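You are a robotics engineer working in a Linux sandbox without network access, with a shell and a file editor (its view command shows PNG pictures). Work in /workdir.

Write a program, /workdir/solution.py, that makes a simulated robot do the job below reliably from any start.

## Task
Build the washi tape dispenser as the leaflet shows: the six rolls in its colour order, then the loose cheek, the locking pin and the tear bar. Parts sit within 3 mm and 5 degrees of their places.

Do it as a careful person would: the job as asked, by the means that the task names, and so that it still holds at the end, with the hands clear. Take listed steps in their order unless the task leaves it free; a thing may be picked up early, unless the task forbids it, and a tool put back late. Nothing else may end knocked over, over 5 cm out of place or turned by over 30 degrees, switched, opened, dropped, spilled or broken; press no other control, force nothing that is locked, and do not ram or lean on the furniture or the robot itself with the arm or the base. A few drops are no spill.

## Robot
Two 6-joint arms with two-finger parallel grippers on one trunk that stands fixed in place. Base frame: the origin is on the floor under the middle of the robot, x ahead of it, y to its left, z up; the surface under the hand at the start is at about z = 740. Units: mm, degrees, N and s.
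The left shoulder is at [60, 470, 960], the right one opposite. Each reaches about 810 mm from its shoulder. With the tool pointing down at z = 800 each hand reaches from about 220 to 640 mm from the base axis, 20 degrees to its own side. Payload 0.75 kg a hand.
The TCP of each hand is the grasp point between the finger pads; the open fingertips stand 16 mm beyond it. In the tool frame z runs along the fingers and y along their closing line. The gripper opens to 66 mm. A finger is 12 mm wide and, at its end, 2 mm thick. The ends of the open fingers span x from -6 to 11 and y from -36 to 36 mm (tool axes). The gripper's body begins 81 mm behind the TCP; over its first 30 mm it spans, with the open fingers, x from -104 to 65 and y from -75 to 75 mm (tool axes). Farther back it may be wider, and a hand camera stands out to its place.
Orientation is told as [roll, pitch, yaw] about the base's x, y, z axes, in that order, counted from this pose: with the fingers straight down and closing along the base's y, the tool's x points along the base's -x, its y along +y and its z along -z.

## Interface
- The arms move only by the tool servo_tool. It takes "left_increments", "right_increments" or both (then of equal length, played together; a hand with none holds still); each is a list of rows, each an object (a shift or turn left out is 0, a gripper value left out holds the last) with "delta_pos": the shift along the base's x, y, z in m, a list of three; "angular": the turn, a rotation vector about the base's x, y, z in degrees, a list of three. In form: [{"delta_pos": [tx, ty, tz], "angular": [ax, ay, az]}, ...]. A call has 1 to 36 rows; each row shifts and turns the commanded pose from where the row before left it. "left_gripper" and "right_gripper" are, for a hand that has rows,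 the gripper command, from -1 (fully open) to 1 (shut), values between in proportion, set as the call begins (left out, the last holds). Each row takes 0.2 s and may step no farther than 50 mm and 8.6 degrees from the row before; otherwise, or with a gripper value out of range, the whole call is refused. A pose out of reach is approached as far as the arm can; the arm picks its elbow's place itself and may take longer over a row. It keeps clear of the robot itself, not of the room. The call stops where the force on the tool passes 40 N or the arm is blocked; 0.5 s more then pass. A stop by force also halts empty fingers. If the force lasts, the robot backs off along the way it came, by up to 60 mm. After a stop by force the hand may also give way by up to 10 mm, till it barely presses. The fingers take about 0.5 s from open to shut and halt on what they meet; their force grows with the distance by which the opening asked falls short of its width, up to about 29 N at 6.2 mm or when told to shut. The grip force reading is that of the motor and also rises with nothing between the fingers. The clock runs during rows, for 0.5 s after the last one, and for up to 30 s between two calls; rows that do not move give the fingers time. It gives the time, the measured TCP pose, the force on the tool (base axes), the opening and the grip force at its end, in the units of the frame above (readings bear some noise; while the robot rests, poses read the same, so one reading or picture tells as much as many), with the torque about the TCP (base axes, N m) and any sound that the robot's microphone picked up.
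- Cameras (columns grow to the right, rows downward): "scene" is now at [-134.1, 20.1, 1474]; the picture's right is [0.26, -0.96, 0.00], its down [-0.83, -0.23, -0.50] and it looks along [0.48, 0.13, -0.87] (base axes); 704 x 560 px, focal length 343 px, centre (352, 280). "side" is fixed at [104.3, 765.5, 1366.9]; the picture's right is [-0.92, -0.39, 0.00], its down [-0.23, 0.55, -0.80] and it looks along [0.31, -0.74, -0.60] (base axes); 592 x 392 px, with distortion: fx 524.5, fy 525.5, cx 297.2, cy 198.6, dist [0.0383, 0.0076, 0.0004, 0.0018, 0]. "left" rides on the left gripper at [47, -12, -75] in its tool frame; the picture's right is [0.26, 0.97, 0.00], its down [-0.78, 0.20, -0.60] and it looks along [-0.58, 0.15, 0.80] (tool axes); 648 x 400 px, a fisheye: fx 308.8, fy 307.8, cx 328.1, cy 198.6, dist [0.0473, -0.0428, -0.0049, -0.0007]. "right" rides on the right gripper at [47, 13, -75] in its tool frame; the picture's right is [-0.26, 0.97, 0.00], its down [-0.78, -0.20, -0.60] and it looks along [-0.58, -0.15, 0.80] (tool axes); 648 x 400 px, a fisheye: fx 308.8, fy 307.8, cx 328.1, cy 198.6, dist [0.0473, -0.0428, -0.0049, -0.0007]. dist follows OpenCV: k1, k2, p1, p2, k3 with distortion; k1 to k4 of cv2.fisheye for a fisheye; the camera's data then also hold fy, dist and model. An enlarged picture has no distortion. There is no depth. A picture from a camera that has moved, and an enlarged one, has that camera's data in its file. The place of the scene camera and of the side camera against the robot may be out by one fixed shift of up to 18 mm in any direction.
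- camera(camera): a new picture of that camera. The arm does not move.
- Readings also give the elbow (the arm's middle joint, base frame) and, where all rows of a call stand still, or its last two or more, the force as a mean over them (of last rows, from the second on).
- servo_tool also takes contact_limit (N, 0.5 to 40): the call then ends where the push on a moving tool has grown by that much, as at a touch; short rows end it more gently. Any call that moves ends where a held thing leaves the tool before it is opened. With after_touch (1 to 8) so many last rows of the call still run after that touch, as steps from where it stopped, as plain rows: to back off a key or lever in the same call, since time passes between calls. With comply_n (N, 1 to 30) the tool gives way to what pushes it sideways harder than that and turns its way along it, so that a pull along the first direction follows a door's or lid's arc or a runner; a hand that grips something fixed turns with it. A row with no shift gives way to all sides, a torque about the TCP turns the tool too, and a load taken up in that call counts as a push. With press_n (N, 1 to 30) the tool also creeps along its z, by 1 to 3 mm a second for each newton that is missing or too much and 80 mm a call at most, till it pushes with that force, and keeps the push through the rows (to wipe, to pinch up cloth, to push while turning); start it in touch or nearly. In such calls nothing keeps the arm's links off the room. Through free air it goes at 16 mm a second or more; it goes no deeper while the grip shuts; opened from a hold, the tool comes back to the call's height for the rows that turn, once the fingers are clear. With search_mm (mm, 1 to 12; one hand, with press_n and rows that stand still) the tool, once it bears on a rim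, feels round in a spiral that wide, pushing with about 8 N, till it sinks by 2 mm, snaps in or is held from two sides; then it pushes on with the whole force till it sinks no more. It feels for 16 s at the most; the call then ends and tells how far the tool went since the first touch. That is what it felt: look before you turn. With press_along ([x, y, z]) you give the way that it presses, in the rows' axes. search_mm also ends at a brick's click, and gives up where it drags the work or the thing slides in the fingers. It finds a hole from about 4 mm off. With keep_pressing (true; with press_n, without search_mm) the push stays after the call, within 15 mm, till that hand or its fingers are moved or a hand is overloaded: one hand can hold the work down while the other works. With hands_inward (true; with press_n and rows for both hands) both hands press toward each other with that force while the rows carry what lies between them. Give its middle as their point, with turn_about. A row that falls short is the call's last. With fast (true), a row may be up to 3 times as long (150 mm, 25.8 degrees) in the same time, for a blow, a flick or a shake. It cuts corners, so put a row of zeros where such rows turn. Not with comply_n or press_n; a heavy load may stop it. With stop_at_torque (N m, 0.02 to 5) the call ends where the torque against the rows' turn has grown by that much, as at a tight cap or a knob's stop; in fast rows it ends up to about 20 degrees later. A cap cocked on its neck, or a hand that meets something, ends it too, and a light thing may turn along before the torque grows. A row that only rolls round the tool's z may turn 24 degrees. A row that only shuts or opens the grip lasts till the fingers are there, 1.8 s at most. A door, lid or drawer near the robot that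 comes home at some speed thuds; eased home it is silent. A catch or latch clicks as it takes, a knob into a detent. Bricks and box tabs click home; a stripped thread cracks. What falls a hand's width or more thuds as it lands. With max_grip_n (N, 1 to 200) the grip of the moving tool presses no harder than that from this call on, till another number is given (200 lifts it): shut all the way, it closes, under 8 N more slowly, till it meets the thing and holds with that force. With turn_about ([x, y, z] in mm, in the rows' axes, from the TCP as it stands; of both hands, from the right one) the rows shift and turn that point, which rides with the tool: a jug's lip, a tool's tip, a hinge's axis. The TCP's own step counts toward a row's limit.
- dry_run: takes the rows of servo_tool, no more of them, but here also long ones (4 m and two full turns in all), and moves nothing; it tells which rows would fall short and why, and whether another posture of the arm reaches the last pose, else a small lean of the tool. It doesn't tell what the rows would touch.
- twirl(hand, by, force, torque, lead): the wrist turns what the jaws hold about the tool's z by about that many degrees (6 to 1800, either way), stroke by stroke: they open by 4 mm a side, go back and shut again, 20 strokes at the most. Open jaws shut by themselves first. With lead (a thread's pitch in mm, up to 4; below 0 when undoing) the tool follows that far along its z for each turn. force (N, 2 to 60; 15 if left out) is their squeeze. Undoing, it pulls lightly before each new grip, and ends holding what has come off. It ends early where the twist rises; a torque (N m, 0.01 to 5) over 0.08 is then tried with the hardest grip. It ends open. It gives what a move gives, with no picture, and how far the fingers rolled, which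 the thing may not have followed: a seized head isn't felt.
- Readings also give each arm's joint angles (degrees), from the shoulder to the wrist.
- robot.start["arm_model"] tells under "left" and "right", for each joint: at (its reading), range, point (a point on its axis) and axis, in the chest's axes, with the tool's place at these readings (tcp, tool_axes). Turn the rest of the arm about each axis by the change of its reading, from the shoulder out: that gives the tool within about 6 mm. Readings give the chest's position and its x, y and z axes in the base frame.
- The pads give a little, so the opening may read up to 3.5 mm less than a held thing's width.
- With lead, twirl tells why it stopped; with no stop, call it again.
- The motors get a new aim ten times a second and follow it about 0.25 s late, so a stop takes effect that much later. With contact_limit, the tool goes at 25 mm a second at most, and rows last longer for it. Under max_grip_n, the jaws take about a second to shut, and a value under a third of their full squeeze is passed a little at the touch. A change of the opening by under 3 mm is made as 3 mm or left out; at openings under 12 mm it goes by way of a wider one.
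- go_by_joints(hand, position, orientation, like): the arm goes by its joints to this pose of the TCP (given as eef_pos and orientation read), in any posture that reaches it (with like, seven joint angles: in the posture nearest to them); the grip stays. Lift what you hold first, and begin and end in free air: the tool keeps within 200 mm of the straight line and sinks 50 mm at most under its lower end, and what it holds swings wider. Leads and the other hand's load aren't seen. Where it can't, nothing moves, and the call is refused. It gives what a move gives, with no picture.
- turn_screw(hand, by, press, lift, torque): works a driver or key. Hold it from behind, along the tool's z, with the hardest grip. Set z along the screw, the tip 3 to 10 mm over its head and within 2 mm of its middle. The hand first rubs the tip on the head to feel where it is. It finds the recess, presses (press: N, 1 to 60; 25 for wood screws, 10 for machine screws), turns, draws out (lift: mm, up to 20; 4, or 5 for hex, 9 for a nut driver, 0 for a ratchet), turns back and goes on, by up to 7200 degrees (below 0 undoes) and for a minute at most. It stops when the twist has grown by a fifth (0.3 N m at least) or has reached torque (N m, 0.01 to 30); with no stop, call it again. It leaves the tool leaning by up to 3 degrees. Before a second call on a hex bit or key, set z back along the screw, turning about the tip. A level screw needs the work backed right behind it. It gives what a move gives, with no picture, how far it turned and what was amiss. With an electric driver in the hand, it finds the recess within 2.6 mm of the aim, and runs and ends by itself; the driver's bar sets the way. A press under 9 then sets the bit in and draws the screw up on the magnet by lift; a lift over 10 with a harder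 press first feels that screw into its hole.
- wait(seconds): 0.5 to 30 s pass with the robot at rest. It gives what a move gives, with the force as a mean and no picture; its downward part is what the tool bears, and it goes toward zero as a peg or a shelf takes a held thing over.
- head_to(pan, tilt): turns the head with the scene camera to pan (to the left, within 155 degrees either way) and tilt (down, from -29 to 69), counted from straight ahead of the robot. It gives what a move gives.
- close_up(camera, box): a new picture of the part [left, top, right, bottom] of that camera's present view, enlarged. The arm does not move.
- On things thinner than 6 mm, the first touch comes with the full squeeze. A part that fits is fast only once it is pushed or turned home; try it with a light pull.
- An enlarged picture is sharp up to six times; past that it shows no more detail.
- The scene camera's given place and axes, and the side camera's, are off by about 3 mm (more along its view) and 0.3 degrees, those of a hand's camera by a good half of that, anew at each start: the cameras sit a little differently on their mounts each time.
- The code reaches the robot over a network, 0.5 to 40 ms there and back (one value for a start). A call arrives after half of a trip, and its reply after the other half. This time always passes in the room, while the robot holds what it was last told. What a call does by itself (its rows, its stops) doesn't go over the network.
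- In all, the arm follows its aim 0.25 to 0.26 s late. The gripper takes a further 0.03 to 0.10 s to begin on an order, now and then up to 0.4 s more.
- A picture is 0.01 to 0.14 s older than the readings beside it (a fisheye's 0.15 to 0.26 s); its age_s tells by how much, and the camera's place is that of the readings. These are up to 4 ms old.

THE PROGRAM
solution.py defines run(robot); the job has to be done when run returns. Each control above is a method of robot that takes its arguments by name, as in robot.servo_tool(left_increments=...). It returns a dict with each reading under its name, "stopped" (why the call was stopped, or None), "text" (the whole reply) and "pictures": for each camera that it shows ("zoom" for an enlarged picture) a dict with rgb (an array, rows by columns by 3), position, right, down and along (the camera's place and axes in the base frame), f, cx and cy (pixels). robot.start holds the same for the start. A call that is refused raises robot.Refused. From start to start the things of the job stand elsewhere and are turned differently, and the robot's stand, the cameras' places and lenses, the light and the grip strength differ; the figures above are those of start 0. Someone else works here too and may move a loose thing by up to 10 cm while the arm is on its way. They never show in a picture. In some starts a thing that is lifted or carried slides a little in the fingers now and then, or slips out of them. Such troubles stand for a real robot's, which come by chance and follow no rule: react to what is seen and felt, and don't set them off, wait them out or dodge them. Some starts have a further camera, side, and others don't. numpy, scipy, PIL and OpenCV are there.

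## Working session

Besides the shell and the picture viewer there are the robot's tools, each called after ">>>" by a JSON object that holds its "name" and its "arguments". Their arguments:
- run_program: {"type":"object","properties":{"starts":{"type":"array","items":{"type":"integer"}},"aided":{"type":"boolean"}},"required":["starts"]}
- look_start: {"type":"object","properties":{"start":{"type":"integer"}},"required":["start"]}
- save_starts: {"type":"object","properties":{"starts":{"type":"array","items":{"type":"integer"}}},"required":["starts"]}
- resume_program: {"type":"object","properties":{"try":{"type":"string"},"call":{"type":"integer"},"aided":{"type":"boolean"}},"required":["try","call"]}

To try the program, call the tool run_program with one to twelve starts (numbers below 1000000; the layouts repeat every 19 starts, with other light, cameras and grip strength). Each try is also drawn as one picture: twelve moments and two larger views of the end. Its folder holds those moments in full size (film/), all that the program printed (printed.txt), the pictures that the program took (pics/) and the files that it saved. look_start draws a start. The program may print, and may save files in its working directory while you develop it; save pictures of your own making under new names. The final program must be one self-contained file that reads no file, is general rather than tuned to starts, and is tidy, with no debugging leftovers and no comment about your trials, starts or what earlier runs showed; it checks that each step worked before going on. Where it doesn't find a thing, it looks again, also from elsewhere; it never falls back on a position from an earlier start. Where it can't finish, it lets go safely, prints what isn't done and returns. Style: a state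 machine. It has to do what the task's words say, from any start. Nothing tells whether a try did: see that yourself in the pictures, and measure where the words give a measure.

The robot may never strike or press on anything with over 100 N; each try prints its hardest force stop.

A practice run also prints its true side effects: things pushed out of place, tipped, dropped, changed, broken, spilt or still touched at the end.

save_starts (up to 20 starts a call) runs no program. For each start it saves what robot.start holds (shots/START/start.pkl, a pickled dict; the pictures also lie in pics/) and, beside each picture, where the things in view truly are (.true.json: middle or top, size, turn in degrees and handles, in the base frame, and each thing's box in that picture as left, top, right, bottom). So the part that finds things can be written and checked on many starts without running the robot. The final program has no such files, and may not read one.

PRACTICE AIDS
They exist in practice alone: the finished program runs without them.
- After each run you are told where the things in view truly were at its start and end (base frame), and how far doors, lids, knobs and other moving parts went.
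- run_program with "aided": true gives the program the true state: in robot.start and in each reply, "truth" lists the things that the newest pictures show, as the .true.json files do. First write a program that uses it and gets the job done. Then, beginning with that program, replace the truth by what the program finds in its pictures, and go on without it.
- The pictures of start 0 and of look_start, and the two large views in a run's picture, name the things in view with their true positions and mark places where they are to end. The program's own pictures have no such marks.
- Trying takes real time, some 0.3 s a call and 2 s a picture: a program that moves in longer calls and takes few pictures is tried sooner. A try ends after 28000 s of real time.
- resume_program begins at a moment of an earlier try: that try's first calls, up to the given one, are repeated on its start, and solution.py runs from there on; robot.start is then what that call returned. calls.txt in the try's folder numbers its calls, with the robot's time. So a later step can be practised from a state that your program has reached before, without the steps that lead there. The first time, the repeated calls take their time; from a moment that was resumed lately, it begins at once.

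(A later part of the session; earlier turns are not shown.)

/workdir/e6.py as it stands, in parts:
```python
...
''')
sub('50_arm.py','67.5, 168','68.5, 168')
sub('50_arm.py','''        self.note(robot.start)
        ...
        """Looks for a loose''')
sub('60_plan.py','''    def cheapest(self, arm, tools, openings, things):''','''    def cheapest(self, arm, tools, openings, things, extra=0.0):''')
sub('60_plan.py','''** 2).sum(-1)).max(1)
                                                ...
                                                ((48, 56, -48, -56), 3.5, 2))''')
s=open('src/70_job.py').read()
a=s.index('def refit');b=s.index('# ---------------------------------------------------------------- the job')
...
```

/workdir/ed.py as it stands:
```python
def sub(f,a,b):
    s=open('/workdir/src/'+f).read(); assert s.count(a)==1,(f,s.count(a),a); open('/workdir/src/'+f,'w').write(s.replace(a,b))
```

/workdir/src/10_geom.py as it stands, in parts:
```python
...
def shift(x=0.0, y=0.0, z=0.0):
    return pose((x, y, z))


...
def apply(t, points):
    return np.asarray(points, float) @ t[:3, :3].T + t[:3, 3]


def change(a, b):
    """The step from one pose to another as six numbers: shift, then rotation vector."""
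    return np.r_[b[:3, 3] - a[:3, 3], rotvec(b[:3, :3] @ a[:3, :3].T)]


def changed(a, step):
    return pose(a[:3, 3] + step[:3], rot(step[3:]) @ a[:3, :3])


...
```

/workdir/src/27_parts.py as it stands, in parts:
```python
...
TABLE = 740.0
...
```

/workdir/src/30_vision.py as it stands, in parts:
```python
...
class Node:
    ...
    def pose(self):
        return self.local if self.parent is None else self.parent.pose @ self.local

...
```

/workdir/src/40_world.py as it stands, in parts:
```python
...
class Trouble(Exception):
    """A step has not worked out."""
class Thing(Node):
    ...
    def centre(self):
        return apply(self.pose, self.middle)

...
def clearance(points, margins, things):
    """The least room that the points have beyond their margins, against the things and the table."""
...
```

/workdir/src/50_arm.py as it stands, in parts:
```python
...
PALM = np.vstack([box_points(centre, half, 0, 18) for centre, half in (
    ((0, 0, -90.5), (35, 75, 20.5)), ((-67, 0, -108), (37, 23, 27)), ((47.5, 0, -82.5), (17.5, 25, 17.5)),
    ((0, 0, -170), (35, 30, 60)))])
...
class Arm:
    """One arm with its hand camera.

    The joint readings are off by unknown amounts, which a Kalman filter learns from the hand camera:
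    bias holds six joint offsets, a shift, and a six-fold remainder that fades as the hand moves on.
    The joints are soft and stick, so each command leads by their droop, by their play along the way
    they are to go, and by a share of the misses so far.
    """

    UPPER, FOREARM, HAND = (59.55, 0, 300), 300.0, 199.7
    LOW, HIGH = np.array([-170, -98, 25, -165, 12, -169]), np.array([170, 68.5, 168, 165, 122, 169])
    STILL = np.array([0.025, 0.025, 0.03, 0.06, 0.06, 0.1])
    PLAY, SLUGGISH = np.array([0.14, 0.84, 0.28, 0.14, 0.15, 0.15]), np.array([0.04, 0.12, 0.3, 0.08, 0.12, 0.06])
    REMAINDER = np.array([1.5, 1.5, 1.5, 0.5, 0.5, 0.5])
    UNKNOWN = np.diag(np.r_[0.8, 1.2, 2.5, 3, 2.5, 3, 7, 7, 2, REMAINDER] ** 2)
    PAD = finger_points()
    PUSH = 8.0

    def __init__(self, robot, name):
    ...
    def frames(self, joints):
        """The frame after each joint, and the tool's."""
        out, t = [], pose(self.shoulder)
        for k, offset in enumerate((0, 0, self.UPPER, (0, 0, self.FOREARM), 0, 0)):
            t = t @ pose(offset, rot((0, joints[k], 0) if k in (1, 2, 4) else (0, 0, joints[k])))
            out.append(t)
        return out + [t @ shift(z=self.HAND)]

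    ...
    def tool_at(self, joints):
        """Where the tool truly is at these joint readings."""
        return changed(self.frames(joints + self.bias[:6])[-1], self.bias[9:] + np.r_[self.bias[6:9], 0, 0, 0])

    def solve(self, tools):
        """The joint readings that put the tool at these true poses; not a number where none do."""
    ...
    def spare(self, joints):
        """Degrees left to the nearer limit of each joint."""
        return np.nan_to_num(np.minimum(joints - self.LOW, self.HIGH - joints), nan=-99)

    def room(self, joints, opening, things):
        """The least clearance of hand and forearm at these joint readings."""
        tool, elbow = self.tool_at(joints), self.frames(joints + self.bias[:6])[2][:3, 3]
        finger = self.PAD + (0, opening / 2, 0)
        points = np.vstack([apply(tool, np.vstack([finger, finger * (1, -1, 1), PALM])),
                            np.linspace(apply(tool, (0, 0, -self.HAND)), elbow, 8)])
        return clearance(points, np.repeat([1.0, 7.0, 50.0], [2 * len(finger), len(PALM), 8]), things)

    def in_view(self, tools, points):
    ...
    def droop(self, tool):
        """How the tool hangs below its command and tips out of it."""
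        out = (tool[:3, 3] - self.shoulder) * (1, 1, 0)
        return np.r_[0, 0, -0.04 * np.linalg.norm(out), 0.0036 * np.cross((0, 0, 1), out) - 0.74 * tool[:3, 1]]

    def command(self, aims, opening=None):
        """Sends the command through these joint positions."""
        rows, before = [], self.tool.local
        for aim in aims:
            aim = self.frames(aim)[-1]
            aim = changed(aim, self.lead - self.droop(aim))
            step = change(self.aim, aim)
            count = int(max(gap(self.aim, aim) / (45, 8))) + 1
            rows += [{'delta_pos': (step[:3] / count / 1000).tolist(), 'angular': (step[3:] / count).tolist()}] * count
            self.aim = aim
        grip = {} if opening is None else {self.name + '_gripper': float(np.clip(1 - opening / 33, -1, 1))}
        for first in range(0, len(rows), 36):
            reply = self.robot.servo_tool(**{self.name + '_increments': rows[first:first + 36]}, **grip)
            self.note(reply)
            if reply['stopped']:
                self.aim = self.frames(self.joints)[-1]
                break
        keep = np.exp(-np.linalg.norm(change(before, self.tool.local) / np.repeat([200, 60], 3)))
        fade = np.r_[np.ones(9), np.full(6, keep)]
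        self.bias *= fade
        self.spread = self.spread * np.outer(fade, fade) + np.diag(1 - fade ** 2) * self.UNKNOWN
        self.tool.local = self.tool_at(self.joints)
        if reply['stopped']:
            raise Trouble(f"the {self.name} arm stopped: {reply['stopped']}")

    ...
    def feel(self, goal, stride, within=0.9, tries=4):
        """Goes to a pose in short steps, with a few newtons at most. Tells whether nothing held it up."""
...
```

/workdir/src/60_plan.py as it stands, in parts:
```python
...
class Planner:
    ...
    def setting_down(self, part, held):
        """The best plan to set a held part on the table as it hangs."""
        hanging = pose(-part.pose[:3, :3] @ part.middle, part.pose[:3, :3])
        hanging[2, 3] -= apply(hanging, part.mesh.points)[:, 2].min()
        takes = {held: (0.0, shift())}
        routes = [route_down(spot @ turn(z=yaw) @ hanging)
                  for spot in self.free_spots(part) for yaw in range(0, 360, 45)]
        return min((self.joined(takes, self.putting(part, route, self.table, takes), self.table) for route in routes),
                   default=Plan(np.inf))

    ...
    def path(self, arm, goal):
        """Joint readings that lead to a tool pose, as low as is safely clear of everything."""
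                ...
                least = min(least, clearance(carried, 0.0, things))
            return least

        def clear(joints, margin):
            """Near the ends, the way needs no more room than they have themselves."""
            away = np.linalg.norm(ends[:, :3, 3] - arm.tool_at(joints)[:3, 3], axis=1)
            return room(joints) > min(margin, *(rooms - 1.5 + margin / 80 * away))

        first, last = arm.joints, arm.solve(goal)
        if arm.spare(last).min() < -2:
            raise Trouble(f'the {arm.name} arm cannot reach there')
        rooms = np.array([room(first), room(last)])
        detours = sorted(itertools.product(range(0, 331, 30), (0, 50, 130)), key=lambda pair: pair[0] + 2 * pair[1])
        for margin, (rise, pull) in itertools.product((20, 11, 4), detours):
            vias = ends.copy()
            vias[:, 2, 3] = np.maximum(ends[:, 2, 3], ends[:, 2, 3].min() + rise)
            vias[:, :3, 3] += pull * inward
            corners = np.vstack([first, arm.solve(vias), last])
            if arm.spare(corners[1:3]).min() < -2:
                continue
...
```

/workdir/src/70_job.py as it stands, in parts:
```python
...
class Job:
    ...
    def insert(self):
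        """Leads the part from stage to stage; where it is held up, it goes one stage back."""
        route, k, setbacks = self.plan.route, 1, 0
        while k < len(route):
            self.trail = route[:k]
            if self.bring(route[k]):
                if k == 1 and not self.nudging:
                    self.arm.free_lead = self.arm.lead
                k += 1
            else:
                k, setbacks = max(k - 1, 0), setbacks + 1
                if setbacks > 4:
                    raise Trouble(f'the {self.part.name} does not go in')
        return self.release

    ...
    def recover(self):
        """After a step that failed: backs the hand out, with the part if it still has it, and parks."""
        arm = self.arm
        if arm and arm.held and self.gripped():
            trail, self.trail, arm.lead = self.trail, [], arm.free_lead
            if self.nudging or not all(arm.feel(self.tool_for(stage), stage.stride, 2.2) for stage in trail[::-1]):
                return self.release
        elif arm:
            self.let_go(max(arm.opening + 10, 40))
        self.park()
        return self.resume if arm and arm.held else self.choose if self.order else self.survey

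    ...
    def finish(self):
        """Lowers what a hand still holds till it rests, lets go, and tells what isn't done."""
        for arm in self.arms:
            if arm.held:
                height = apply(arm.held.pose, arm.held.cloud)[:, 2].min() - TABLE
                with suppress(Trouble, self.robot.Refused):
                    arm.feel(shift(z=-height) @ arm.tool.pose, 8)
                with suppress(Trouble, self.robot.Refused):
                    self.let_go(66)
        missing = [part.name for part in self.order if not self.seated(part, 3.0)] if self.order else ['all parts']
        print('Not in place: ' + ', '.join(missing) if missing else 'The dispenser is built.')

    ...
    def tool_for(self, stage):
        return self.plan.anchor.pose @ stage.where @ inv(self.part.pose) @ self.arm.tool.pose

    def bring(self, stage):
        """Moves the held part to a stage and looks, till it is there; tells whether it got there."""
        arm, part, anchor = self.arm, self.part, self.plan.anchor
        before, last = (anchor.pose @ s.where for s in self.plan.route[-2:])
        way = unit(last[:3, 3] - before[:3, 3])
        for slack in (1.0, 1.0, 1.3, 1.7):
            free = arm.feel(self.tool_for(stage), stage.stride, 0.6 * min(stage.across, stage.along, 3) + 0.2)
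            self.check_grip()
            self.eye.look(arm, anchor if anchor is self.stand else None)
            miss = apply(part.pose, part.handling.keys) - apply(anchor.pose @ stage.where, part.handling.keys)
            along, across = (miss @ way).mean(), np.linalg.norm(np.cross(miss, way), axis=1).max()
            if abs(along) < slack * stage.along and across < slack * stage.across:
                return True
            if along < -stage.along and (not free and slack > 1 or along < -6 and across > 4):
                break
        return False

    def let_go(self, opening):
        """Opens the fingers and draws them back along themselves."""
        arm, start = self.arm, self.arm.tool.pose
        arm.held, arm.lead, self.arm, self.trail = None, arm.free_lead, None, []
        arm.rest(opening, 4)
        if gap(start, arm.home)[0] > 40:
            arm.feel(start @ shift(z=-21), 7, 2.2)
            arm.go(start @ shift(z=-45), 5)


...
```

```bash
cd /workdir && cat src/10_geom.py src/20_mesh.py src/25_palette.py src/27_parts.py; cat build.py ed.py lg.sh
```

```text
"""Builds the washi tape dispenser: six rolls in the leaflet's order, cheek, pin and tear bar.

Every part has a small polygon model. Models are fitted to enlarged pictures, first of the head
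camera to find things, then of the hand cameras to set a held part against the stand. Lengths are
in mm, angles in degrees, poses are 4x4 matrices in the base frame.
"""
import itertools
import time
from collections import Counter
from contextlib import suppress
from dataclasses import dataclass, replace

import cv2
import numpy as np
from scipy.spatial.transform import Rotation


# ---------------------------------------------------------------- poses

def unit(v):
    return np.asarray(v, float) / (np.linalg.norm(v) + 1e-12)


def rot(vector):
    """Rotation matrix of a rotation vector in degrees."""
    return cv2.Rodrigues(np.radians(np.asarray(vector, float)))[0]


def rotvec(matrix):
    return Rotation.from_matrix(matrix[:3, :3]).as_rotvec(degrees=True)


def pose(position=(0, 0, 0), rotation=None):
    out = np.eye(4)
    out[:3, 3] = position
    if rotation is not None:
        out[:3, :3] = rotation
    return out


def shift(x=0.0, y=0.0, z=0.0):
    return pose((x, y, z))


def turn(x=0.0, y=0.0, z=0.0):
    return pose(rotation=rot((x, y, z)))


def inv(t):
    return pose(-t[:3, :3].T @ t[:3, 3], t[:3, :3].T)


def apply(t, points):
    return np.asarray(points, float) @ t[:3, :3].T + t[:3, 3]


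def change(a, b):
    """The step from one pose to another as six numbers: shift, then rotation vector."""
    return np.r_[b[:3, 3] - a[:3, 3], rotvec(b[:3, :3] @ a[:3, :3].T)]


def changed(a, step):
    return pose(a[:3, 3] + step[:3], rot(step[3:]) @ a[:3, :3])


def gap(a, b):
    """Distance and angle between two poses."""
    return np.linalg.norm(change(a, b).reshape(2, 3), axis=1)


def yaw_of(t):
    return np.degrees(np.arctan2(t[1, 0], t[0, 0]))


def angle(a, b):
    return np.degrees(np.arccos(np.clip(unit(a) @ unit(b), -1, 1)))


def swing(a, b):
    """The smallest rotation that takes direction a to direction b."""
    return rot(unit(np.cross(a, b)) * angle(a, b))


# ---------------------------------------------------------------- models

MATERIALS = ('grey', 'black', 'teal', 'wood', 'walnut', 'brass',
             'blue', 'yellow', 'red', 'green', 'purple', 'orange')
GREY, BLACK, TEAL, WOOD, WALNUT, BRASS = range(6)
COLOURS = MATERIALS[6:]


class Mesh:
    """Closed solids of flat faces. A solid is a list of equally long rings joined by quads.

    A face that is seen at a slope under graze mirrors the table. It then counts as of the material
    sheen: GREY if it looks just like the table, BLACK if its edges are not to be trusted at all.
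    tips tells by their middles which edges are short but telling; these count more.
    """

    def __init__(self, *solids, graze=1e-5, sheen=GREY, tips=None):
        points, faces, self.graze, self.sheen = np.zeros((0, 3)), [], graze, sheen
        for rings, paint, closed in solids:
            count, size = np.shape(rings)[:2]
            own, index = np.unique(np.concatenate(rings), axis=0, return_index=True, return_inverse=True)[1:]
            index = own[index].reshape(count, size) + len(points)
            points, paint = np.vstack([points, *rings]), np.broadcast_to(paint, count)
            hull = [(index[np.ix_([i, (i + 1) % count], [j, (j + 1) % size])].ravel()[[0, 1, 3, 2]], paint[i])
                    for i in range(count - (not closed)) for j in range(size)]
            if not closed:
                hull += [(index[0, ::-1], paint[0]), (index[-1], paint[-1])]
            way = 1 if sum(self.area(points[f]) @ points[f[0]] for f, _ in hull) > 0 else -1
            corners = [frozenset(f) for f, _ in hull]
            faces += [(f[::way], p) for f, p in hull if corners.count(frozenset(f)) == 1]
        self.points, self.faces, self.paint = points, [f for f, _ in faces], np.array([p for _, p in faces])
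        self.normals = np.array([unit(self.area(self.points[f])) for f in self.faces])
        self.anchors = np.array([f[0] for f in self.faces])
        shared = {}
        for k, face in enumerate(self.faces):
            for a, b in zip(face, np.roll(face, -1)):
                shared.setdefault((min(a, b), max(a, b)), []).append(k)
        self.edges, self.sides = np.array(list(shared)), np.array(list(shared.values()))
        one, other = self.sides.T
        self.stress = np.where(tips(*points[self.edges].mean(1).T), 4, 1) if tips else np.ones(len(self.edges))
        self.marked = ((self.normals[one] * self.normals[other]).sum(1) < 0.5) | (self.paint[one] != self.paint[other])

    def seen(self, where):
        """At this pose in a camera's frame: the points, the faces' normals and offsets, and which faces show."""
        points, normals = apply(where, self.points), self.normals @ where[:3, :3].T
        offsets = (normals * points[self.anchors]).sum(1)
        return points, normals, offsets, offsets < -self.graze * np.linalg.norm(points.mean(0))

    @staticmethod
    def area(polygon):
        return np.cross(polygon, np.roll(polygon, -1, 0)).sum(0)


def rounded(corners, steps=4):
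    """Outline through corners (u, v, radius), each rounded by its radius."""
    out = []
    for before, here, after in zip(np.roll(corners, 1, 0), np.array(corners, float), np.roll(corners, -1, 0)):
        if here[2] == 0:
            out.append(here[:2])
            continue
        a, b = unit(before[:2] - here[:2]), unit(after[:2] - here[:2])
        half = np.radians(angle(a, b)) / 2
        centre = here[:2] + unit(a + b) * here[2] / np.sin(half)
        ends = [here[:2] + d * here[2] / np.tan(half) - centre for d in (a, b)]
        out += [centre + here[2] * unit(ends[0] * (1 - s) + ends[1] * s) for s in np.linspace(0, 1, steps + 1)]
    return np.array(out)


def oblong(u, v, radius=0.0):
    return rounded([(-u, -v, radius), (u, -v, radius), (u, v, radius), (-u, v, radius)], 3)


def circle(radius, count=32):
    a = np.arange(count) * 2 * np.pi / count
    return radius * np.c_[np.cos(a), np.sin(a)]


def solid(axis, sections, paint, at=(0, 0, 0), closed=False):
    """A solid along an axis from sections (place on the axis, outline in the other two axes)."""
    return [np.insert(outline, axis, s, axis=1) + at for s, outline in sections], paint, closed


def lathe(axis, profile, paint, at=(0, 0, 0), closed=False):
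    return solid(axis, [(s, circle(r)) for s, r in profile], paint, at, closed)


def cuboid(size, paint, at):
    return solid(2, [(s * size[2] / 2, oblong(size[0] / 2, size[1] / 2)) for s in (-1, 1)], paint, at)


# Tones of each material, counted from the table's: mean, spread and the three correlations.
PALETTE = (
    ('grey', (0.00, 0.00, -0.14), (0.019, 0.024, 0.165), (-0.25, -0.11, 0.10)),
    ('grey', (0.03, -0.04, -0.66), (0.035, 0.045, 0.217), (-0.72, -0.17, 0.17)),
    ('black', (0.02, 0.00, -1.67), (0.030, 0.036, 0.286), (0.10, -0.16, 0.18)),
    ('teal', (-0.21, 0.04, -0.87), (0.039, 0.027, 0.225), (-0.13, -0.05, 0.43)),
    ('wood', (0.26, -0.32, -0.54), (0.033, 0.054, 0.246), (-0.71, -0.17, 0.20)),
    ('wood', (0.165, -0.16, -0.55), (0.033, 0.040, 0.180), (-0.60, 0.00, 0.00)),
    ('walnut', (0.23, -0.14, -1.18), (0.057, 0.070, 0.265), (-0.82, -0.25, 0.22)),
    ('brass', (0.41, -0.91, -1.42), (0.071, 0.104, 0.254), (-0.28, -0.85, 0.19)),
    ('brass', (0.24, -0.76, -0.53), (0.019, 0.050, 0.168), (-0.32, -0.30, 0.19)),
    ('blue', (-0.27, 0.38, -0.67), (0.054, 0.049, 0.331), (-0.79, 0.51, -0.43)),
    ('blue', (-0.39, 0.47, -0.59), (0.055, 0.038, 0.161), (-0.73, 0.13, -0.01)),
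    ('yellow', (0.17, -0.79, -0.47), (0.029, 0.106, 0.337), (-0.65, -0.72, 0.52)),
    ('yellow', (0.17, -0.92, -0.30), (0.021, 0.075, 0.180), (-0.27, -0.49, 0.21)),
    ('red', (0.85, -0.05, -0.68), (0.133, 0.031, 0.183), (-0.30, -0.52, 0.45)),
    ('red', (0.94, -0.07, -1.25), (0.060, 0.030, 0.310), (-0.21, 0.55, -0.26)),
    ('green', (-0.41, -0.35, -0.71), (0.052, 0.042, 0.295), (0.68, 0.30, 0.49)),
    ('green', (-0.54, -0.42, -0.63), (0.037, 0.035, 0.174), (0.57, -0.04, 0.28)),
    ('purple', (0.29, 0.46, -0.64), (0.056, 0.070, 0.380), (0.82, -0.78, -0.55)),
    ('purple', (0.35, 0.59, -0.49), (0.031, 0.045, 0.154), (0.70, -0.19, -0.03)),
    ('orange', (0.55, -0.63, -0.91), (0.053, 0.115, 0.351), (-0.83, -0.54, 0.30)),
    ('orange', (0.55, -0.67, -0.44), (0.037, 0.114, 0.169), (-0.82, -0.51, 0.54)),
)


# ---------------------------------------------------------------- the things of the job

TABLE = 740.0
# The stand's x runs along the axle from the fixed cheek to the tenon; the slots lie toward -y.
AXLE = shift(0, 7, 56)
ROLL_PLACES = [AXLE @ shift(x, 0, -1.7) for x in -51.8 + 15.71 * np.arange(6)]
CHEEK_PLACE, PIN_PLACE, BAR_PLACE = AXLE @ shift(43), shift(55.2, 7, 12), shift(-12.5, -32, 44)
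CHEEK_OUTLINE = rounded([(-50, -44, 0), (30, -44, 0), (30, 28, 11.6), (-24.1, 28, 7.9), (-28, 6, 0), (-36.3, 6, 1.9),
                         (-36.3, -6, 0), (-41.7, -6, 0), (-41.7, 6, 1.9), (-50, 6, 1.9)])
SHEET = turn(x=62)


@dataclass(eq=False)
class Kind:
    """What is known of a sort of thing.

    blocks: (centre, half size, rounding about x) of the room it takes. lies: how it can rest, above
    the table. period: the turn about the vertical that leaves it alike. wobble: its tilt at rest.
    proof: the share of its outline that a picture must bear out.
    """
    mesh: Mesh
    blocks: list
    material: int
    lies: list
    period: float = 360.0
    wobble: float = 0.1
    proof: float = 0.68


def stand_kind():
    at = AXLE[:3, 3]
    plate = [(z, oblong(87.5 - cut, 49 - cut, 3.8 - cut))
             for z, cut in ((0, 3.5), (1.05, 1.05), (3.5, 0), (8.5, 0), (10.95, 1.05), (12, 3.5))]
    mesh = Mesh(solid(2, plate, TEAL), solid(0, [(-76, CHEEK_OUTLINE), (-60, CHEEK_OUTLINE)], WOOD, at),
                lathe(0, [(-60, 13.6), (32, 13.6), (35, 10.6)], WOOD, at),
                solid(0, [(x, oblong(h, h, 0.8)) for x, h in ((35, 9.1), (67.5, 9.1), (70, 6.6))], WOOD, at),
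                lathe(2, [(8, 3.65), (9.15, 3.65)], WALNUT, at + (55.2, 0, 0)))
    blocks = [((0, 0, 6), (87.5, 49, 6), 0), ((-68, 9, 48), (8, 28, 36), 8), ((-68, -31, 37), (8, 12, 25), 0),
              ((-12.5, 7, 56), (47.5, 13.5, 13.5), 13.5), ((52.5, 7, 56), (17.5, 9, 9), 0)]
    return Kind(mesh, blocks, TEAL, [shift()])


def roll_kind(colour):
    paint = MATERIALS.index(colour)
    section = [(-7.5, 15.35), (-7.5, 16.3), (-7.5, 22.2), (7.5, 22.2), (7.5, 16.3), (7.5, 15.35)]
    mesh = Mesh(lathe(0, section, [GREY, paint, paint, paint, GREY, GREY], closed=True))
    lies = [shift(z=27), shift(z=22.2), shift(z=7.5) @ turn(y=-90)]
    return Kind(mesh, [((0, 0, 0), (7.5, 22, 22), 22)], paint, lies, 180, 1.0)


def cheek_kind():
    hole = [(-9.6, -44), (-9.6, -9.6), (-9.6, 9.6), (9.6, 9.6), (9.6, -9.6), (-9.6, -9.6), (-9.6, -44)]
    outline = np.vstack([CHEEK_OUTLINE[:1], hole, CHEEK_OUTLINE[1:]])
    lies = [shift(z=44), shift(z=8) @ turn(y=90), shift(z=8) @ turn(y=-90), shift(z=30) @ turn(x=-90)]
    return Kind(Mesh(solid(0, [(-8, outline), (8, outline)], WOOD)),
                [((0, 2, -8), (8, 28, 36), 8), ((0, -38, -19), (8, 12, 25), 0)], WOOD, lies)


def pin_kind():
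    mesh = Mesh(lathe(2, [(0, 0.9), (1.1, 2.2), (3.6, 2.95), (76.5, 2.95)], BRASS),
                lathe(2, [(76.5, 8), (89, 8), (90.2, 7.75), (91.1, 7.1), (91.75, 6.2), (92, 5)], WALNUT),
                tips=lambda x, y, z: z < 4)
    return Kind(mesh, [((0, 0, 38), (3, 3, 38), 0), ((0, 0, 84), (8, 8, 8), 0)], BRASS,
                [shift(z=4), shift(z=3) @ turn(y=86.2)], 360, 1.5)


def bar_kind():
    outline = np.array([(-69, 32), (-69, 6), (-45, 6), (-45, 0), (45, 0), (45, 6), (69, 6), (69, 32)], float)
    mesh = Mesh(solid(1, [(-2, outline), (2, outline)], BRASS), graze=0.2,
                tips=lambda x, y, z: (abs(x) > 68) & (z > 31))
    return Kind(mesh, [((0, 0, 19), (69, 2, 13), 0), ((0, 0, 3), (45, 2, 3), 0)], BRASS,
                [shift(z=20), shift(z=2) @ turn(x=90)], 360, 1.0)


def rest_kind():
    half = np.array([(26, 0), (26, 4.6), (21.5, 4.6), (21.5, 10), (13.4, 10), (13.4, 4.6)])
    outline = np.vstack([half, half[::-1] * (-1, 1)])
    return Kind(Mesh(solid(0, [(-85, outline), (85, outline)], WALNUT)),
                [((0, 0, 2.5), (85, 26, 2.5), 0), ((0, 0, 5), (85, 21.5, 5), 0)], WALNUT, [shift()], 180, proof=0.55)


def block_kind():
    mesh = Mesh(cuboid((195, 44, 26), WALNUT, (0, 0, 13)), graze=0.25, sheen=BLACK)
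    return Kind(mesh, [((0, 0, 13), (97.5, 22, 13), 0)], WALNUT, [shift()], 180, proof=0.5)


def leaflet_kind():
    outline = np.array([(0, 0), (193, 0), (141, 265)], float)
    blocks = [((0, 100 + z * 0.27, z), (210, 95 - z * 0.27 + 5, 10), 0) for z in range(10, 271, 20)]
    return Kind(Mesh(solid(0, [(-210, outline), (210, outline)], GREY)), blocks, GREY, [shift()])


def deck_kind():
    """The robot's own plate, which reaches over the near edge of the table."""
    return Kind(Mesh(cuboid((300, 1100, 20), BLACK, (0, 0, 0))), [((0, 0, 0), (150, 550, 10), 0)], GREY, [shift()])


import glob,sys
fs=sorted(glob.glob('/workdir/src/[1-8]*.py'))+(['/workdir/src/90_dev.py'] if 'final' not in sys.argv else [])
s='\n\n\n'.join(open(f).read().strip('\n') for f in fs)+'\n'
compile(s,'solution.py','exec');open('/workdir/solution.py','w').write(s);print(len(s.split('\n')),'lines')
def sub(f,a,b):
    s=open('/workdir/src/'+f).read(); assert s.count(a)==1,(f,s.count(a),a); open('/workdir/src/'+f,'w').write(s.replace(a,b))
#!/bin/bash
# lg.sh RUN t0 t1 [pattern]
awk -v a=$2 -v b=$3 '$1+0>=a && $1+0<=b' runs/$1/dev.txt | grep -E "${4:-.}" | sed -E 's/ +/ /g; s/\[ /[/g; s/ \]/]/g; s/\. / /g; s/\.\]/]/g' | cut -c1-${5:-200}
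```

```bash
cd /workdir && cp -r src src_028 && cat > /tmp/e.py <<'EOF'
import sys; sys.path.insert(0,'/workdir')
from ed import sub
sub('50_arm.py', "    UPPER, FOREARM, HAND = (59.55, 0, 300), 300.0, 199.7\n", "    UPPER, FOREARM, HAND, STRETCH = (59.55, 0, 300), 300.0, 199.7, 604.0\n")
sub('50_arm.py', '''    def room(self, joints, opening, things):
        """The least clearance of hand and forearm at these joint readings."""
        tool, elbow = self.tool_at(joints), self.frames(joints + self.bias[:6])[2][:3, 3]
        finger = self.PAD + (0, opening / 2, 0)
        points = np.vstack([apply(tool, np.vstack([finger, finger * (1, -1, 1), PALM])),
                            np.linspace(apply(tool, (0, 0, -self.HAND)), elbow, 8)])
        return clearance(points, np.repeat([1.0, 7.0, 50.0], [2 * len(finger), len(PALM), 8]), things)
''', '''    def reaches(self, tool):
        return self.spare(self.solve(tool)).min() >= -2

    def pads(self, opening):
        """Points on both fingers, in the tool's frame."""
        finger = self.PAD + (0, opening / 2, 0)
        return np.vstack([finger, finger * (1, -1, 1)])

    def room(self, joints, opening, things):
        """The least clearance of hand and forearm at these joint readings."""
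        tool, elbow = self.tool_at(joints), self.frames(joints + self.bias[:6])[2][:3, 3]
        points = np.vstack([apply(tool, np.vstack([self.pads(opening), PALM])),
                            np.linspace(apply(tool, (0, 0, -self.HAND)), elbow, 8)])
        return clearance(points, np.repeat([1.0, 7.0, 50.0], [2 * len(self.PAD), len(PALM), 8]), things)

    def underside(self):
        """The height of the held part's lowest point, or of the room that the fingers need to open."""
        fingers = apply(self.tool.pose, self.pads(self.opening + 16))[:, 2].min() - 4
        return min(apply(self.held.pose, self.held.mesh.points)[:, 2].min(), fingers)
''')
sub('50_arm.py', '''    def command(self, aims, opening=None):
        """Sends the command through these joint positions."""
        rows, before = [], self.tool.local
        for aim in aims:
            aim = self.frames(aim)[-1]
            aim = changed(aim, self.lead - self.droop(aim))
            step = change(self.aim, aim)
''', '''    def leading(self, joints):
        """The command that brings the arm to these joint readings, kept within the arm's stretch."""
        tool = self.frames(joints)[-1]
        aim = changed(tool, self.lead - self.droop(tool))
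        wrist = apply(aim, (0, 0, -self.HAND)) - self.shoulder
        return pose(wrist * min(self.STRETCH / np.linalg.norm(wrist) - 1, 0)) @ aim

    def command(self, aims, opening=None):
        """Sends the command through these joint positions."""
        rows, before = [], self.tool.local
        for aim in map(self.leading, aims):
            step = change(self.aim, aim)
''')
sub('50_arm.py', '''            if reply['stopped']:
                self.aim = self.frames(self.joints)[-1]
                break
''', '''            stop = reply['stopped'] or ('out of reach' if 'out of reach' in reply['text'] else None)
            if stop:
                self.aim = self.frames(self.joints)[-1] if reply['stopped'] else self.leading(self.joints)
                break
''')
sub('50_arm.py', '''        if reply['stopped']:
            raise Trouble(f"the {self.name} arm stopped: {reply['stopped']}")
''', '''        if stop:
            raise Trouble(f'the {self.name} arm stopped: {stop}')
''')
sub('60_plan.py', '''        hanging = pose(-part.pose[:3, :3] @ part.middle, part.pose[:3, :3])
        hanging[2, 3] -= apply(hanging, part.mesh.points)[:, 2].min()
''', '''        hanging = shift(*-part.centre[:2], -held.arm.underside()) @ part.pose
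''')
sub('60_plan.py', '''        first, last = arm.joints, arm.solve(goal)
        if arm.spare(last).min() < -2:
            raise Trouble(f'the {arm.name} arm cannot reach there')
''', '''        if not arm.reaches(goal):
            raise Trouble(f'the {arm.name} arm cannot reach there')
        first, last = arm.joints, arm.solve(goal)
''')
sub('70_job.py', '''        while k < len(route):
            self.trail = route[:k]
            if self.bring(route[k]):
''', '''        self.trail = [(route[0], self.arm.tool.pose)]
        while k < len(route):
            del self.trail[k:]
            if self.bring(route[k]):
                self.trail.append((route[k], self.arm.tool.pose))
''')
sub('70_job.py', '''            trail, self.trail, arm.lead = self.trail, [], arm.free_lead
            if self.nudging or not all(arm.feel(self.tool_for(stage), stage.stride, 2.2) for stage in trail[::-1]):
                return self.release
''', '''            if self.nudging or not self.back_out():
                return self.release
''')
sub('70_job.py', '''                height = apply(arm.held.pose, arm.held.cloud)[:, 2].min() - TABLE
                with suppress(Trouble, self.robot.Refused):
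                    arm.feel(shift(z=-height) @ arm.tool.pose, 8)
''', '''                with suppress(Trouble, self.robot.Refused):
                    arm.feel(shift(z=TABLE - arm.underside()) @ arm.tool.pose, 5)
''')
sub('70_job.py', '''        for slack in (1.0, 1.0, 1.3, 1.7):
            free =''', '''        for slack in (1.0, 1.0, 1.3, 1.7):
            if not arm.reaches(self.tool_for(stage)):
                raise Trouble(f'the {arm.name} arm cannot reach on with the {part.name}')
            free =''')
sub('70_job.py', '''    def let_go(self, opening):
''', '''    def back_out(self):
        """Leads the part back by the stages that it has passed; tells whether nothing held it up."""
        arm, trail = self.arm, self.trail
        self.trail, arm.lead = [], arm.free_lead
        for stage, passed in trail[::-1]:
            goal = self.tool_for(stage)
            if not arm.feel(goal if arm.reaches(goal) else passed, stage.stride, 2.2):
                return False
        return True

    def let_go(self, opening):
''')
EOF
python3 /tmp/e.py && python3 build.py && cat src/40_world.py && sed -n 1,60p src/30_vision.py
```

```text
2121 lines
# ---------------------------------------------------------------- what lies where

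class Trouble(Exception):
    """A step has not worked out."""


class Thing(Node):
    def __init__(self, name, kind):
        super().__init__(name, None, None, kind.mesh)
        self.kind, self.leaning = kind, False
        points = kind.mesh.points
        self.middle = (points.min(0) + points.max(0)) / 2
        self.radius = np.linalg.norm(points - self.middle, axis=1).max()
        self.cloud = np.vstack([box_points(*block, 9) for block in kind.blocks])

    @property
    def centre(self):
        return apply(self.pose, self.middle)

    def slack(self, far=2.0):
        """How far the thing may be from where it is thought to rest."""
        if self.parent is not None:
            return [far, far / 2, far / 2, 1.5, 1.5, 1.5]
        tilt = 4 * far if self.leaning else self.kind.wobble
        return [far, far, tilt / 2, tilt, tilt, far]

    def leans(self):
        """Poses aslant of those in which the thing can rest, with its lowest point on the table."""
        turned = [turn(x=tilt) @ turn(z=about) @ lie
                  for lie in self.kind.lies for tilt in (14, 35) for about in range(0, 360, 45)]
        return [shift(z=-apply(lie, self.mesh.points)[:, 2].min()) @ lie for lie in turned]

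    def distance(self, points, where=None):
        """Distance of points from the thing; below zero inside it."""
        local, out = apply(inv(self.pose if where is None else where), points), np.inf
        for centre, half, rounding in self.kind.blocks:
            q = np.abs(local - centre) - half
            core = q[:, 1:] + rounding
            across = np.hypot(*np.maximum(core, 0).T) + np.minimum(core.max(1), 0) - rounding
            out = np.minimum(out, np.hypot(np.maximum(q[:, 0], 0), np.maximum(across, 0))
                             + np.minimum(np.maximum(q[:, 0], across), 0))
        return out


def box_points(centre, half, rounding, step):
    """Points on the skin of a box whose edges along x are rounded."""
    grid = np.stack(np.meshgrid(*[np.linspace(-1, 1, int(2 * h / step) + 2) for h in half]), -1).reshape(-1, 3)
    points = grid[np.abs(grid).max(1) == 1] * half
    core = np.clip(points[:, 1:], rounding - np.array(half[1:]), np.array(half[1:]) - rounding)
    out = points[:, 1:] - core
    points[:, 1:] = core + out * np.minimum(1, rounding / (np.linalg.norm(out, axis=1, keepdims=True) + 1e-9))
    return points + centre


def clearance(points, margins, things):
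    """The least room that the points have beyond their margins, against the things and the table."""
    least = (points[:, 2] - TABLE - margins).min()
    margins = np.broadcast_to(margins, len(points))
    for thing in things:
        near = np.linalg.norm(points - thing.centre, axis=1) < thing.radius + margins + 30
        if near.any():
            least = min(least, (thing.distance(points[near]) - margins[near]).min())
    return min(least, 30.0)


class Head:
    """The scene camera: finds things anywhere on the table."""

    def __init__(self, robot, things):
        self.robot, self.things = robot, things
        self.mount = Node('head', shift())
        self.camera = Node('scene', shift(), self.mount)
        self.white, self.whole, self.views, self.wide = None, None, [], None
        self.error = np.zeros(6)

    def aim(self, pan, tilt):
        self.robot.head_to(pan=pan, tilt=tilt)
        picture = self.robot.camera(camera='scene')['pictures']['scene']
        given = camera_pose(picture)
        self.given = pose(given[:3, 3])
        self.mount.local, self.camera.local = changed(self.given, self.error), pose(rotation=given[:3, :3])
        self.whole = View(picture, self.camera, self.white)
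        self.white = self.whole.white
        self.forget()

    def forget(self):
        """Something has moved, so the pictures at hand are stale."""
        self.views, self.wide = [], None

    def known(self, but=None):
        return [thing for thing in self.things if thing.located and thing is not but]

    def enlarged(self, points):
        pixels, size = self.whole.project(points), self.whole.size
        half = np.clip((np.ptp(pixels, axis=0) / size).max(), 1 / 6, 1) * size / 2
        middle = np.clip((pixels.min(0) + pixels.max(0)) / 2, half, size - half)
        box = [int(round(n)) for n in np.r_[middle - half, middle + half]]
        return View(self.robot.close_up(camera='scene', box=box)['pictures']['zoom'], self.camera, self.white)

    def overview(self):
        if self.wide is None:
            self.wide = self.enlarged([(200, 520, TABLE), (200, -520, TABLE), (900, 0, 1050)])
        return self.wide

    def view_of(self, point, radius):
        """An enlarged picture that holds this ball."""
        ball = point + radius * np.vstack([np.eye(3), -np.eye(3)])
        for view in self.views:
            pixels = view.project(ball)
            if (pixels > 0).all() and (pixels < view.size).all():
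                return view
        self.views.append(self.enlarged(point + (ball - point) * 1.15))
        return self.views[-1]

    def sightings(self, thing):
        """Spots on the table where unexplained patches of the thing's material show, best first."""
        view, materials = self.overview(), [thing.kind.material]
        if BRASS in materials:  # from afar, thin brass blurs into yellow
            materials.append(MATERIALS.index('yellow'))
        others = self.known(but=thing)
        _, paint, owner = view.render(others)
        sheet = np.isin(owner, [k for k, other in enumerate(others) if other.name == 'leaflet'])
        told = cv2.dilate(np.uint8(np.isin(paint, materials) | sheet), np.ones((5, 5), np.uint8))
        patch = np.uint8((view.share[materials].sum(0) > 0.4) & (told == 0))
        patch = cv2.morphologyEx(patch, cv2.MORPH_CLOSE, np.ones((3, 3), np.uint8))
        _, _, stats, centres = cv2.connectedComponentsWithStats(patch)
        height = apply(thing.kind.lies[0], thing.middle)[2]
        spots, found = view.on_level(centres[1:], TABLE + height), []
        plain = cv2.blur(view.share[GREY], (61, 61))
        for spot, pixel, area in zip(spots, centres[1:].astype(int), stats[1:, cv2.CC_STAT_AREA]):
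            size = area * (np.linalg.norm(spot - self.camera.pose[:3, 3]) / view.f / thing.radius) ** 2
            if area >= 6 and 120 < spot[0] < 950 and abs(spot[1]) < 750:
                found.append((abs(np.log(size / 0.8)) - 3 * plain[pixel[1], pixel[0]], spot))
        return [spot for _, spot in sorted(found, key=lambda item: item[0])]

    def guesses(self, thing, view, spot, lies, limit):
        """The likeliest resting poses near a spot, by the match of outline and materials."""
        things, found = self.known(but=thing) + [thing], []
        for lie in lies:
            round_ = np.ptp(apply(lie, thing.mesh.points), axis=0)
            period = 1 if abs(round_[0] - round_[1]) < 1 else thing.kind.period
            for yaw in np.arange(0, period, 15 if thing.radius < 60 else 10):
                where = shift(z=TABLE) @ turn(z=yaw) @ lie
                centre = apply(where, thing.middle)
                where[:2, 3] += (view.on_level(view.project(spot), centre[2]) - centre)[:2]
                thing.put(where)
                step, gain = view.best_shift(things, [thing], limit)
                moved = view.on_level(view.project(thing.centre) + step, centre[2]) - thing.centre
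                found.append((gain, pose(moved) @ where))
        return [where for gain, where in sorted(found, key=lambda item: -item[0])[:4] if gain > 0]

    def settle(self, thing, view, far=6.0, reaches=(18, 10, 5, 3)):
        """Fits one loose thing; tells how well and over what length its outline is borne out."""
        wanted = [other for other in self.known() if other.rides_on(thing)]
        return Fit([view], self.known(), wanted, {thing: thing.slack(far)}, reaches).support(thing)

    def borne(self, thing):
        """Whether the thing rests on the table or on a holder, as far as the holders are known."""
        points = apply(thing.pose, thing.cloud)
        holders = [other for other in self.things if other.kind.material == WALNUT]
        return (points[:, 2].min() < TABLE + 2.5
                or any(not other.located or other.distance(points).min() < 3 for other in holders))

    def lower(self, thing):
        """Its distance is hard to see, so a leaning thing is moved along the line of sight till it touches."""
        ray, others = unit(thing.centre - self.camera.pose[:3, 3]), self.known(but=thing)
        for where in (pose(ray * step) @ thing.pose for step in np.arange(-15, 15, 0.5)):
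            if clearance(apply(where, thing.cloud), 0.0, others) < 0:
                return thing.put(where)

    def find(self, thing, leaning=False):
        """Looks for a loose thing where it last was, then all over the table; with leaning, in any pose."""
        best = thing.kind.proof, None
        if thing.located and thing.parent is None:
            share, length = self.settle(thing, self.view_of(thing.centre, thing.radius + 15), 2.0, (8, 5, 3))
            if share > thing.kind.proof + 0.07 and length > 80:
                return True
            best = max(best, (share * min(length / 120, 1), thing.local), key=lambda item: item[0])
        thing.put(None)
        thing.leaning = leaning or thing.leaning and best[1] is not None
        rounds = [thing.leans()] if leaning else [thing.kind.lies[:1], thing.kind.lies[1:]]
        for lies, spot in itertools.product(rounds, self.sightings(thing)[:5]):
            view = self.view_of(spot, thing.radius + 30)
            for where in self.guesses(thing, view, spot, lies, 110):
                thing.put(where)
                share, length = self.settle(thing, view)
                if leaning:
                    self.lower(thing)
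                if share * min(length / 120, 1) > best[0] and (leaning or self.borne(thing)):
                    best = share * min(length / 120, 1), thing.local
            if best[0] > thing.kind.proof + 0.12:
                break
        thing.put(best[1])
        return thing.located

    def level(self):
        """Sets the camera's height and tilt by the known sizes of all that rests on the table."""
        loose = [thing for thing in self.known() if thing.kind.material != GREY and thing.parent is None]
        free = {self.mount: [0, 0, 12, 0.3, 0.3, 0], **{thing: thing.slack(20) for thing in loose}}
        Fit(self.views, self.known(), loose, free, (9, 5, 3), {self.mount: self.given})
        self.error = change(self.given, self.mount.local)

    def free_table(self, points):
        """Which of these points on the table plane do lie on the table."""
        view = self.overview()
        deck = [thing for thing in self.known() if thing.name == 'deck']
        standing, hidden = (cv2.dilate(np.uint8(view.render(things)[2] >= 0), np.ones((13, 13), np.uint8)) > 0
                            for things in ([thing for thing in self.known() if thing not in deck], deck))
        bare = ((cv2.blur(view.share[GREY], (3, 3)) > 0.5) | standing) & ~hidden
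        bare = cv2.erode(np.uint8(bare), np.ones((5, 5), np.uint8))
        u, v = np.moveaxis(np.clip(view.project(points), 0, view.size - 1).astype(int), -1, 0)
        return bare[v, u] > 0


class Leaflet:
    """The sheet on its easel: a title over four by three panels, of which 2 to 7 each add a roll."""

    CORNERS = np.array([(x, y) for y in (273, 186, 99) for x in (-200, -100, 0, 100)], float)
    INK = np.vstack([[(x, 288) for x in range(-180, 121, 30)], CORNERS[1:7] + (64, -54), CORNERS[1:7] + (88, -9),
                     [(-175, 213), (-150, 206), (-125, 206), (20, 44), (45, 54), (50, 35), (75, 31)],
                     [(x, y) for x in (112, 150, 190) for y in (28, 69)]])
    PAPER = np.vstack([CORNERS[:11] + (50, -9), CORNERS[:11] + (32, -7), CORNERS[[0, 7, 8, 9, 10]] + (14, -81),
                       CORNERS[:8] + (90, -30), [(150, 288), (175, 288), (125, 15), (175, 15), (182, 83)]])

    def __init__(self, head, thing):
        self.head, self.thing = head, thing

    @staticmethod
    def on_sheet(points):
        return apply(SHEET, np.insert(np.asarray(points, float), 2, 0, axis=-1))

    def contrast(self, view, guesses, blur):
        """For each (x, y, yaw): how much darker the picture is at the sheet's ink than at its paper."""
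        shade = cv2.GaussianBlur(view.tone[..., 2], (0, 0), blur * view.f / 1000).clip(-1.0, 0.0)
        marks, out = self.on_sheet(np.vstack([self.INK, self.PAPER])), np.zeros(len(guesses))
        for yaw in np.unique(guesses[:, 2]):
            rows = guesses[:, 2] == yaw
            points = apply(turn(z=yaw), marks) + np.insert(guesses[rows, :2], 2, TABLE, axis=1)[:, None]
            seen = sample(shade, view.project(points), -0.4)
            ink, paper = seen[:, :len(self.INK)], seen[:, len(self.INK):]
            out[rows] = paper.mean(1) - ink.mean(1) - paper.std(1) / 2
        return out

    def search(self, view, around, spans, steps, blur):
        axes = [middle + np.arange(-span, span + 0.1, step) for middle, span, step in zip(around, spans, steps)]
        guesses = np.stack(np.meshgrid(*axes), -1).reshape(-1, 3)
        scores = self.contrast(view, guesses, blur)
        return guesses[scores.argmax()], scores.max()

    def find(self):
        view = self.head.overview()
        best, _ = self.search(view, (620, 50, -90), (280, 500, 80), (8, 8, 5), 5)
        best, score = self.search(view, best, (12, 12, 6), (2, 2, 1), 2)
        self.thing.put(shift(best[0], best[1], TABLE) @ turn(z=best[2]) if score > 0.3 else None)
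        return score > 0.3

    def read(self):
        """The rolls' colours in the order of the panels, or None where they can't be told."""
        where = self.thing.pose
        view = self.head.enlarged(apply(where, self.on_sheet([(x, y) for x in (-220, 220) for y in (-10, 310)])))
        best, _ = self.search(view, (where[0, 3], where[1, 3], yaw_of(where)), (10, 10, 3), (1, 1, 0.5), 2)
        self.thing.put(shift(best[0], best[1], TABLE) @ turn(z=best[2]))
        patches = [np.mgrid[78:99, -20:1].reshape(2, -1).T, np.mgrid[55:76, -70:-38].reshape(2, -1).T]
        votes = []
        for corner in self.CORNERS[1:7]:
            pixels = view.project(apply(self.thing.pose, self.on_sheet(corner + np.vstack(patches))))
            u, v = np.clip(pixels, 0, view.size - 1).astype(int).T
            votes.append(view.share[-len(COLOURS):, v, u].mean(1))
        order = [COLOURS[k] for k in np.argmax(votes, 1)]
        return order if len(set(order)) == len(COLOURS) and np.max(votes, 1).min() > 0.03 else None


# ---------------------------------------------------------------- pictures

class Node:
    """A frame that rides on its parent: a thing with a model, a hand or a camera."""

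    def __init__(self, name, local, parent=None, mesh=None):
        self.name, self.local, self.parent, self.mesh = name, local, parent, mesh

    @property
    def pose(self):
        return self.local if self.parent is None else self.parent.pose @ self.local

    @property
    def located(self):
        return self.local is not None and (self.parent is None or self.parent.located)

    def put(self, where, parent=None):
        self.parent = parent
        self.local = where if parent is None else inv(parent.pose) @ where

    def rides_on(self, node):
        return self is node or (self.parent is not None and self.parent.rides_on(node))


def camera_pose(picture):
    axes = np.array([picture['right'], picture['down'], picture['along']], float).T
    u, _, v = np.linalg.svd(axes)
    return pose(picture['position'], u @ v)


def sample(image, pixels, outside=None):
    """The image between its pixels; beyond its rim the given value, or else the rim's."""
    border = cv2.BORDER_REPLICATE if outside is None else cv2.BORDER_CONSTANT
    return cv2.remap(image, np.float32(pixels), None, cv2.INTER_LINEAR, None, border, outside or 0)


def tones(rgb):
    """Per pixel: log red over green, log blue over green, log brightness."""
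    level = np.log(np.asarray(rgb, np.float32) + 8)
    red, green, blue = np.moveaxis(level, -1, 0)
    return np.stack([red - green, blue - green, (red + 2 * green + blue) / 4], -1)


def classify(tone):
    """Share of each material in explaining tones that are counted from the table's."""
    flat = tone.reshape(-1, 3)
    out = np.zeros((len(MATERIALS), len(flat)), np.float32)
    for name, mean, spread, ties in PALETTE:
        cov = np.eye(3)
        cov[[0, 0, 1], [1, 2, 2]] = cov[[1, 2, 2], [0, 0, 1]] = ties
        root = np.linalg.inv(np.linalg.cholesky(cov * np.outer(spread, spread))).astype(np.float32)
        d = (flat - np.float32(mean)) @ root.T
        out[MATERIALS.index(name)] += np.prod(np.diag(root)) / (1 + np.einsum('ij,ij->i', d, d) / 8) ** 6
    out /= out.sum(0) + 1e-4
    return out.reshape((-1,) + tone.shape[:-1])


class View:
    """An enlarged picture, white-balanced on the table, and the camera frame that took it.
```

```bash
cd /workdir && grep -n "TROUBLE" runs/028_start135/dev.txt | head; ./lg.sh 028_start135 0 10000 "plan|TROUBLE|NOTE|== (prepare|resume|recover|draw)" 220 | head -60
```

```text
10:  47.8 TROUBLE Trouble('the stand is not where it was')
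68: 270.6 TROUBLE Trouble('the left arm cannot reach there')
70: 275.4 TROUBLE Trouble('the left arm cannot reach there')
80: 299.4 TROUBLE Trouble('the left arm stopped: stopped in row 7 (left hand): the force on the tool passed its limit at 40 N (the readings are from after the stop); the commanded pose is now the measured one')
86: 312.3 TROUBLE Trouble('there is no room to set the yellow roll down')
89: 312.3 TROUBLE Trouble('there is no room to set the yellow roll down')
92: 312.3 TROUBLE Trouble('there is no room to set the yellow roll down')
95: 312.3 TROUBLE Trouble('there is no room to set the yellow roll down')
98: 312.3 TROUBLE Trouble('there is no room to set the yellow roll down')
101: 312.3 TROUBLE Trouble('there is no room to set the yellow roll down')
 15.9 == draw_near blue roll call 19
 47.8 TROUBLE Trouble('the stand is not where it was')
 47.8 == recover blue roll call 23
 68.4 == draw_near blue roll call 40
 135.7 == draw_near blue roll call 83
 135.7 == prepare blue roll call 84
 135.7 plan right 1.1 stand [-52.1 7 55.2] lean 10 10 cpu 0.6
 222.3 == prepare yellow roll call 144
 222.3 plan left 4.8 stand [-8.1 7 55.2] lean 20 26 cpu 2.7
 270.6 TROUBLE Trouble('the left arm cannot reach there')
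 270.6 == recover yellow roll call 169
 275.4 TROUBLE Trouble('the left arm cannot reach there')
 275.4 == recover yellow roll call 172
 278.6 NOTE None []
 289.7 == resume yellow roll call 175
 289.7 plan left 9.4 table [460 40 761.2] lean 8 10 cpu 7.2
 299.4 NOTE stopped in row 7 (left hand): the force on the tool passed its limit at 40 N (the readings are from after the stop); the commanded pose is now the measured one ['stops so far: 1, the hardest at 40 N', 'stoppe
 299.4 TROUBLE Trouble('the left arm stopped: stopped in row 7 (left hand): the force on the tool passed its limit at 40 N (the readings are from after the stop); the commanded pose is now the measured one')
 299.4 == recover yellow roll call 183
 312.3 == resume yellow roll call 185
 312.3 TROUBLE Trouble('there is no room to set the yellow roll down')
 312.3 == recover yellow roll call 193
 312.3 == resume yellow roll call 193
 312.3 TROUBLE Trouble('there is no room to set the yellow roll down')
 312.3 == recover yellow roll call 193
 312.3 == resume yellow roll call 193
 312.3 TROUBLE Trouble('there is no room to set the yellow roll down')
 312.3 == recover yellow roll call 193
 312.3 == resume yellow roll call 193
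 312.3 TROUBLE Trouble('there is no room to set the yellow roll down')
 312.3 == recover yellow roll call 193
 312.3 == resume yellow roll call 193
 312.3 TROUBLE Trouble('there is no room to set the yellow roll down')
 312.3 == recover yellow roll call 193
 312.3 == resume yellow roll call 193
 312.3 TROUBLE Trouble('there is no room to set the yellow roll down')
 312.3 == recover yellow roll call 193
 312.3 == resume yellow roll call 193
 312.3 TROUBLE Trouble('there is no room to set the yellow roll down')
 312.3 == recover yellow roll call 193
 312.3 == resume yellow roll call 193
 312.3 TROUBLE Trouble('there is no room to set the yellow roll down')
 312.3 == recover yellow roll call 193
 312.3 == resume yellow roll call 193
 312.3 TROUBLE Trouble('there is no room to set the yellow roll down')
 312.3 == recover yellow roll call 193
 312.3 == resume yellow roll call 193
 312.3 TROUBLE Trouble('there is no room to set the yellow roll down')
 312.3 == recover yellow roll call 193
 312.3 == resume yellow roll call 193
 312.3 TROUBLE Trouble('there is no room to set the yellow roll down')
 312.3 == recover yellow roll call 193
 312.3 == resume yellow roll call 193
 312.3 TROUBLE Trouble('there is no room to set the yellow roll down')
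 312.3 == recover yellow roll call 193
 312.3 == resume yellow roll call 193
 312.3 TROUBLE Trouble('there is no room to set the yellow roll down')
 312.3 == recover yellow roll call 193
 312.3 == resume yellow roll call 193
 312.3 TROUBLE Trouble('there is no room to set the yellow roll down')
```

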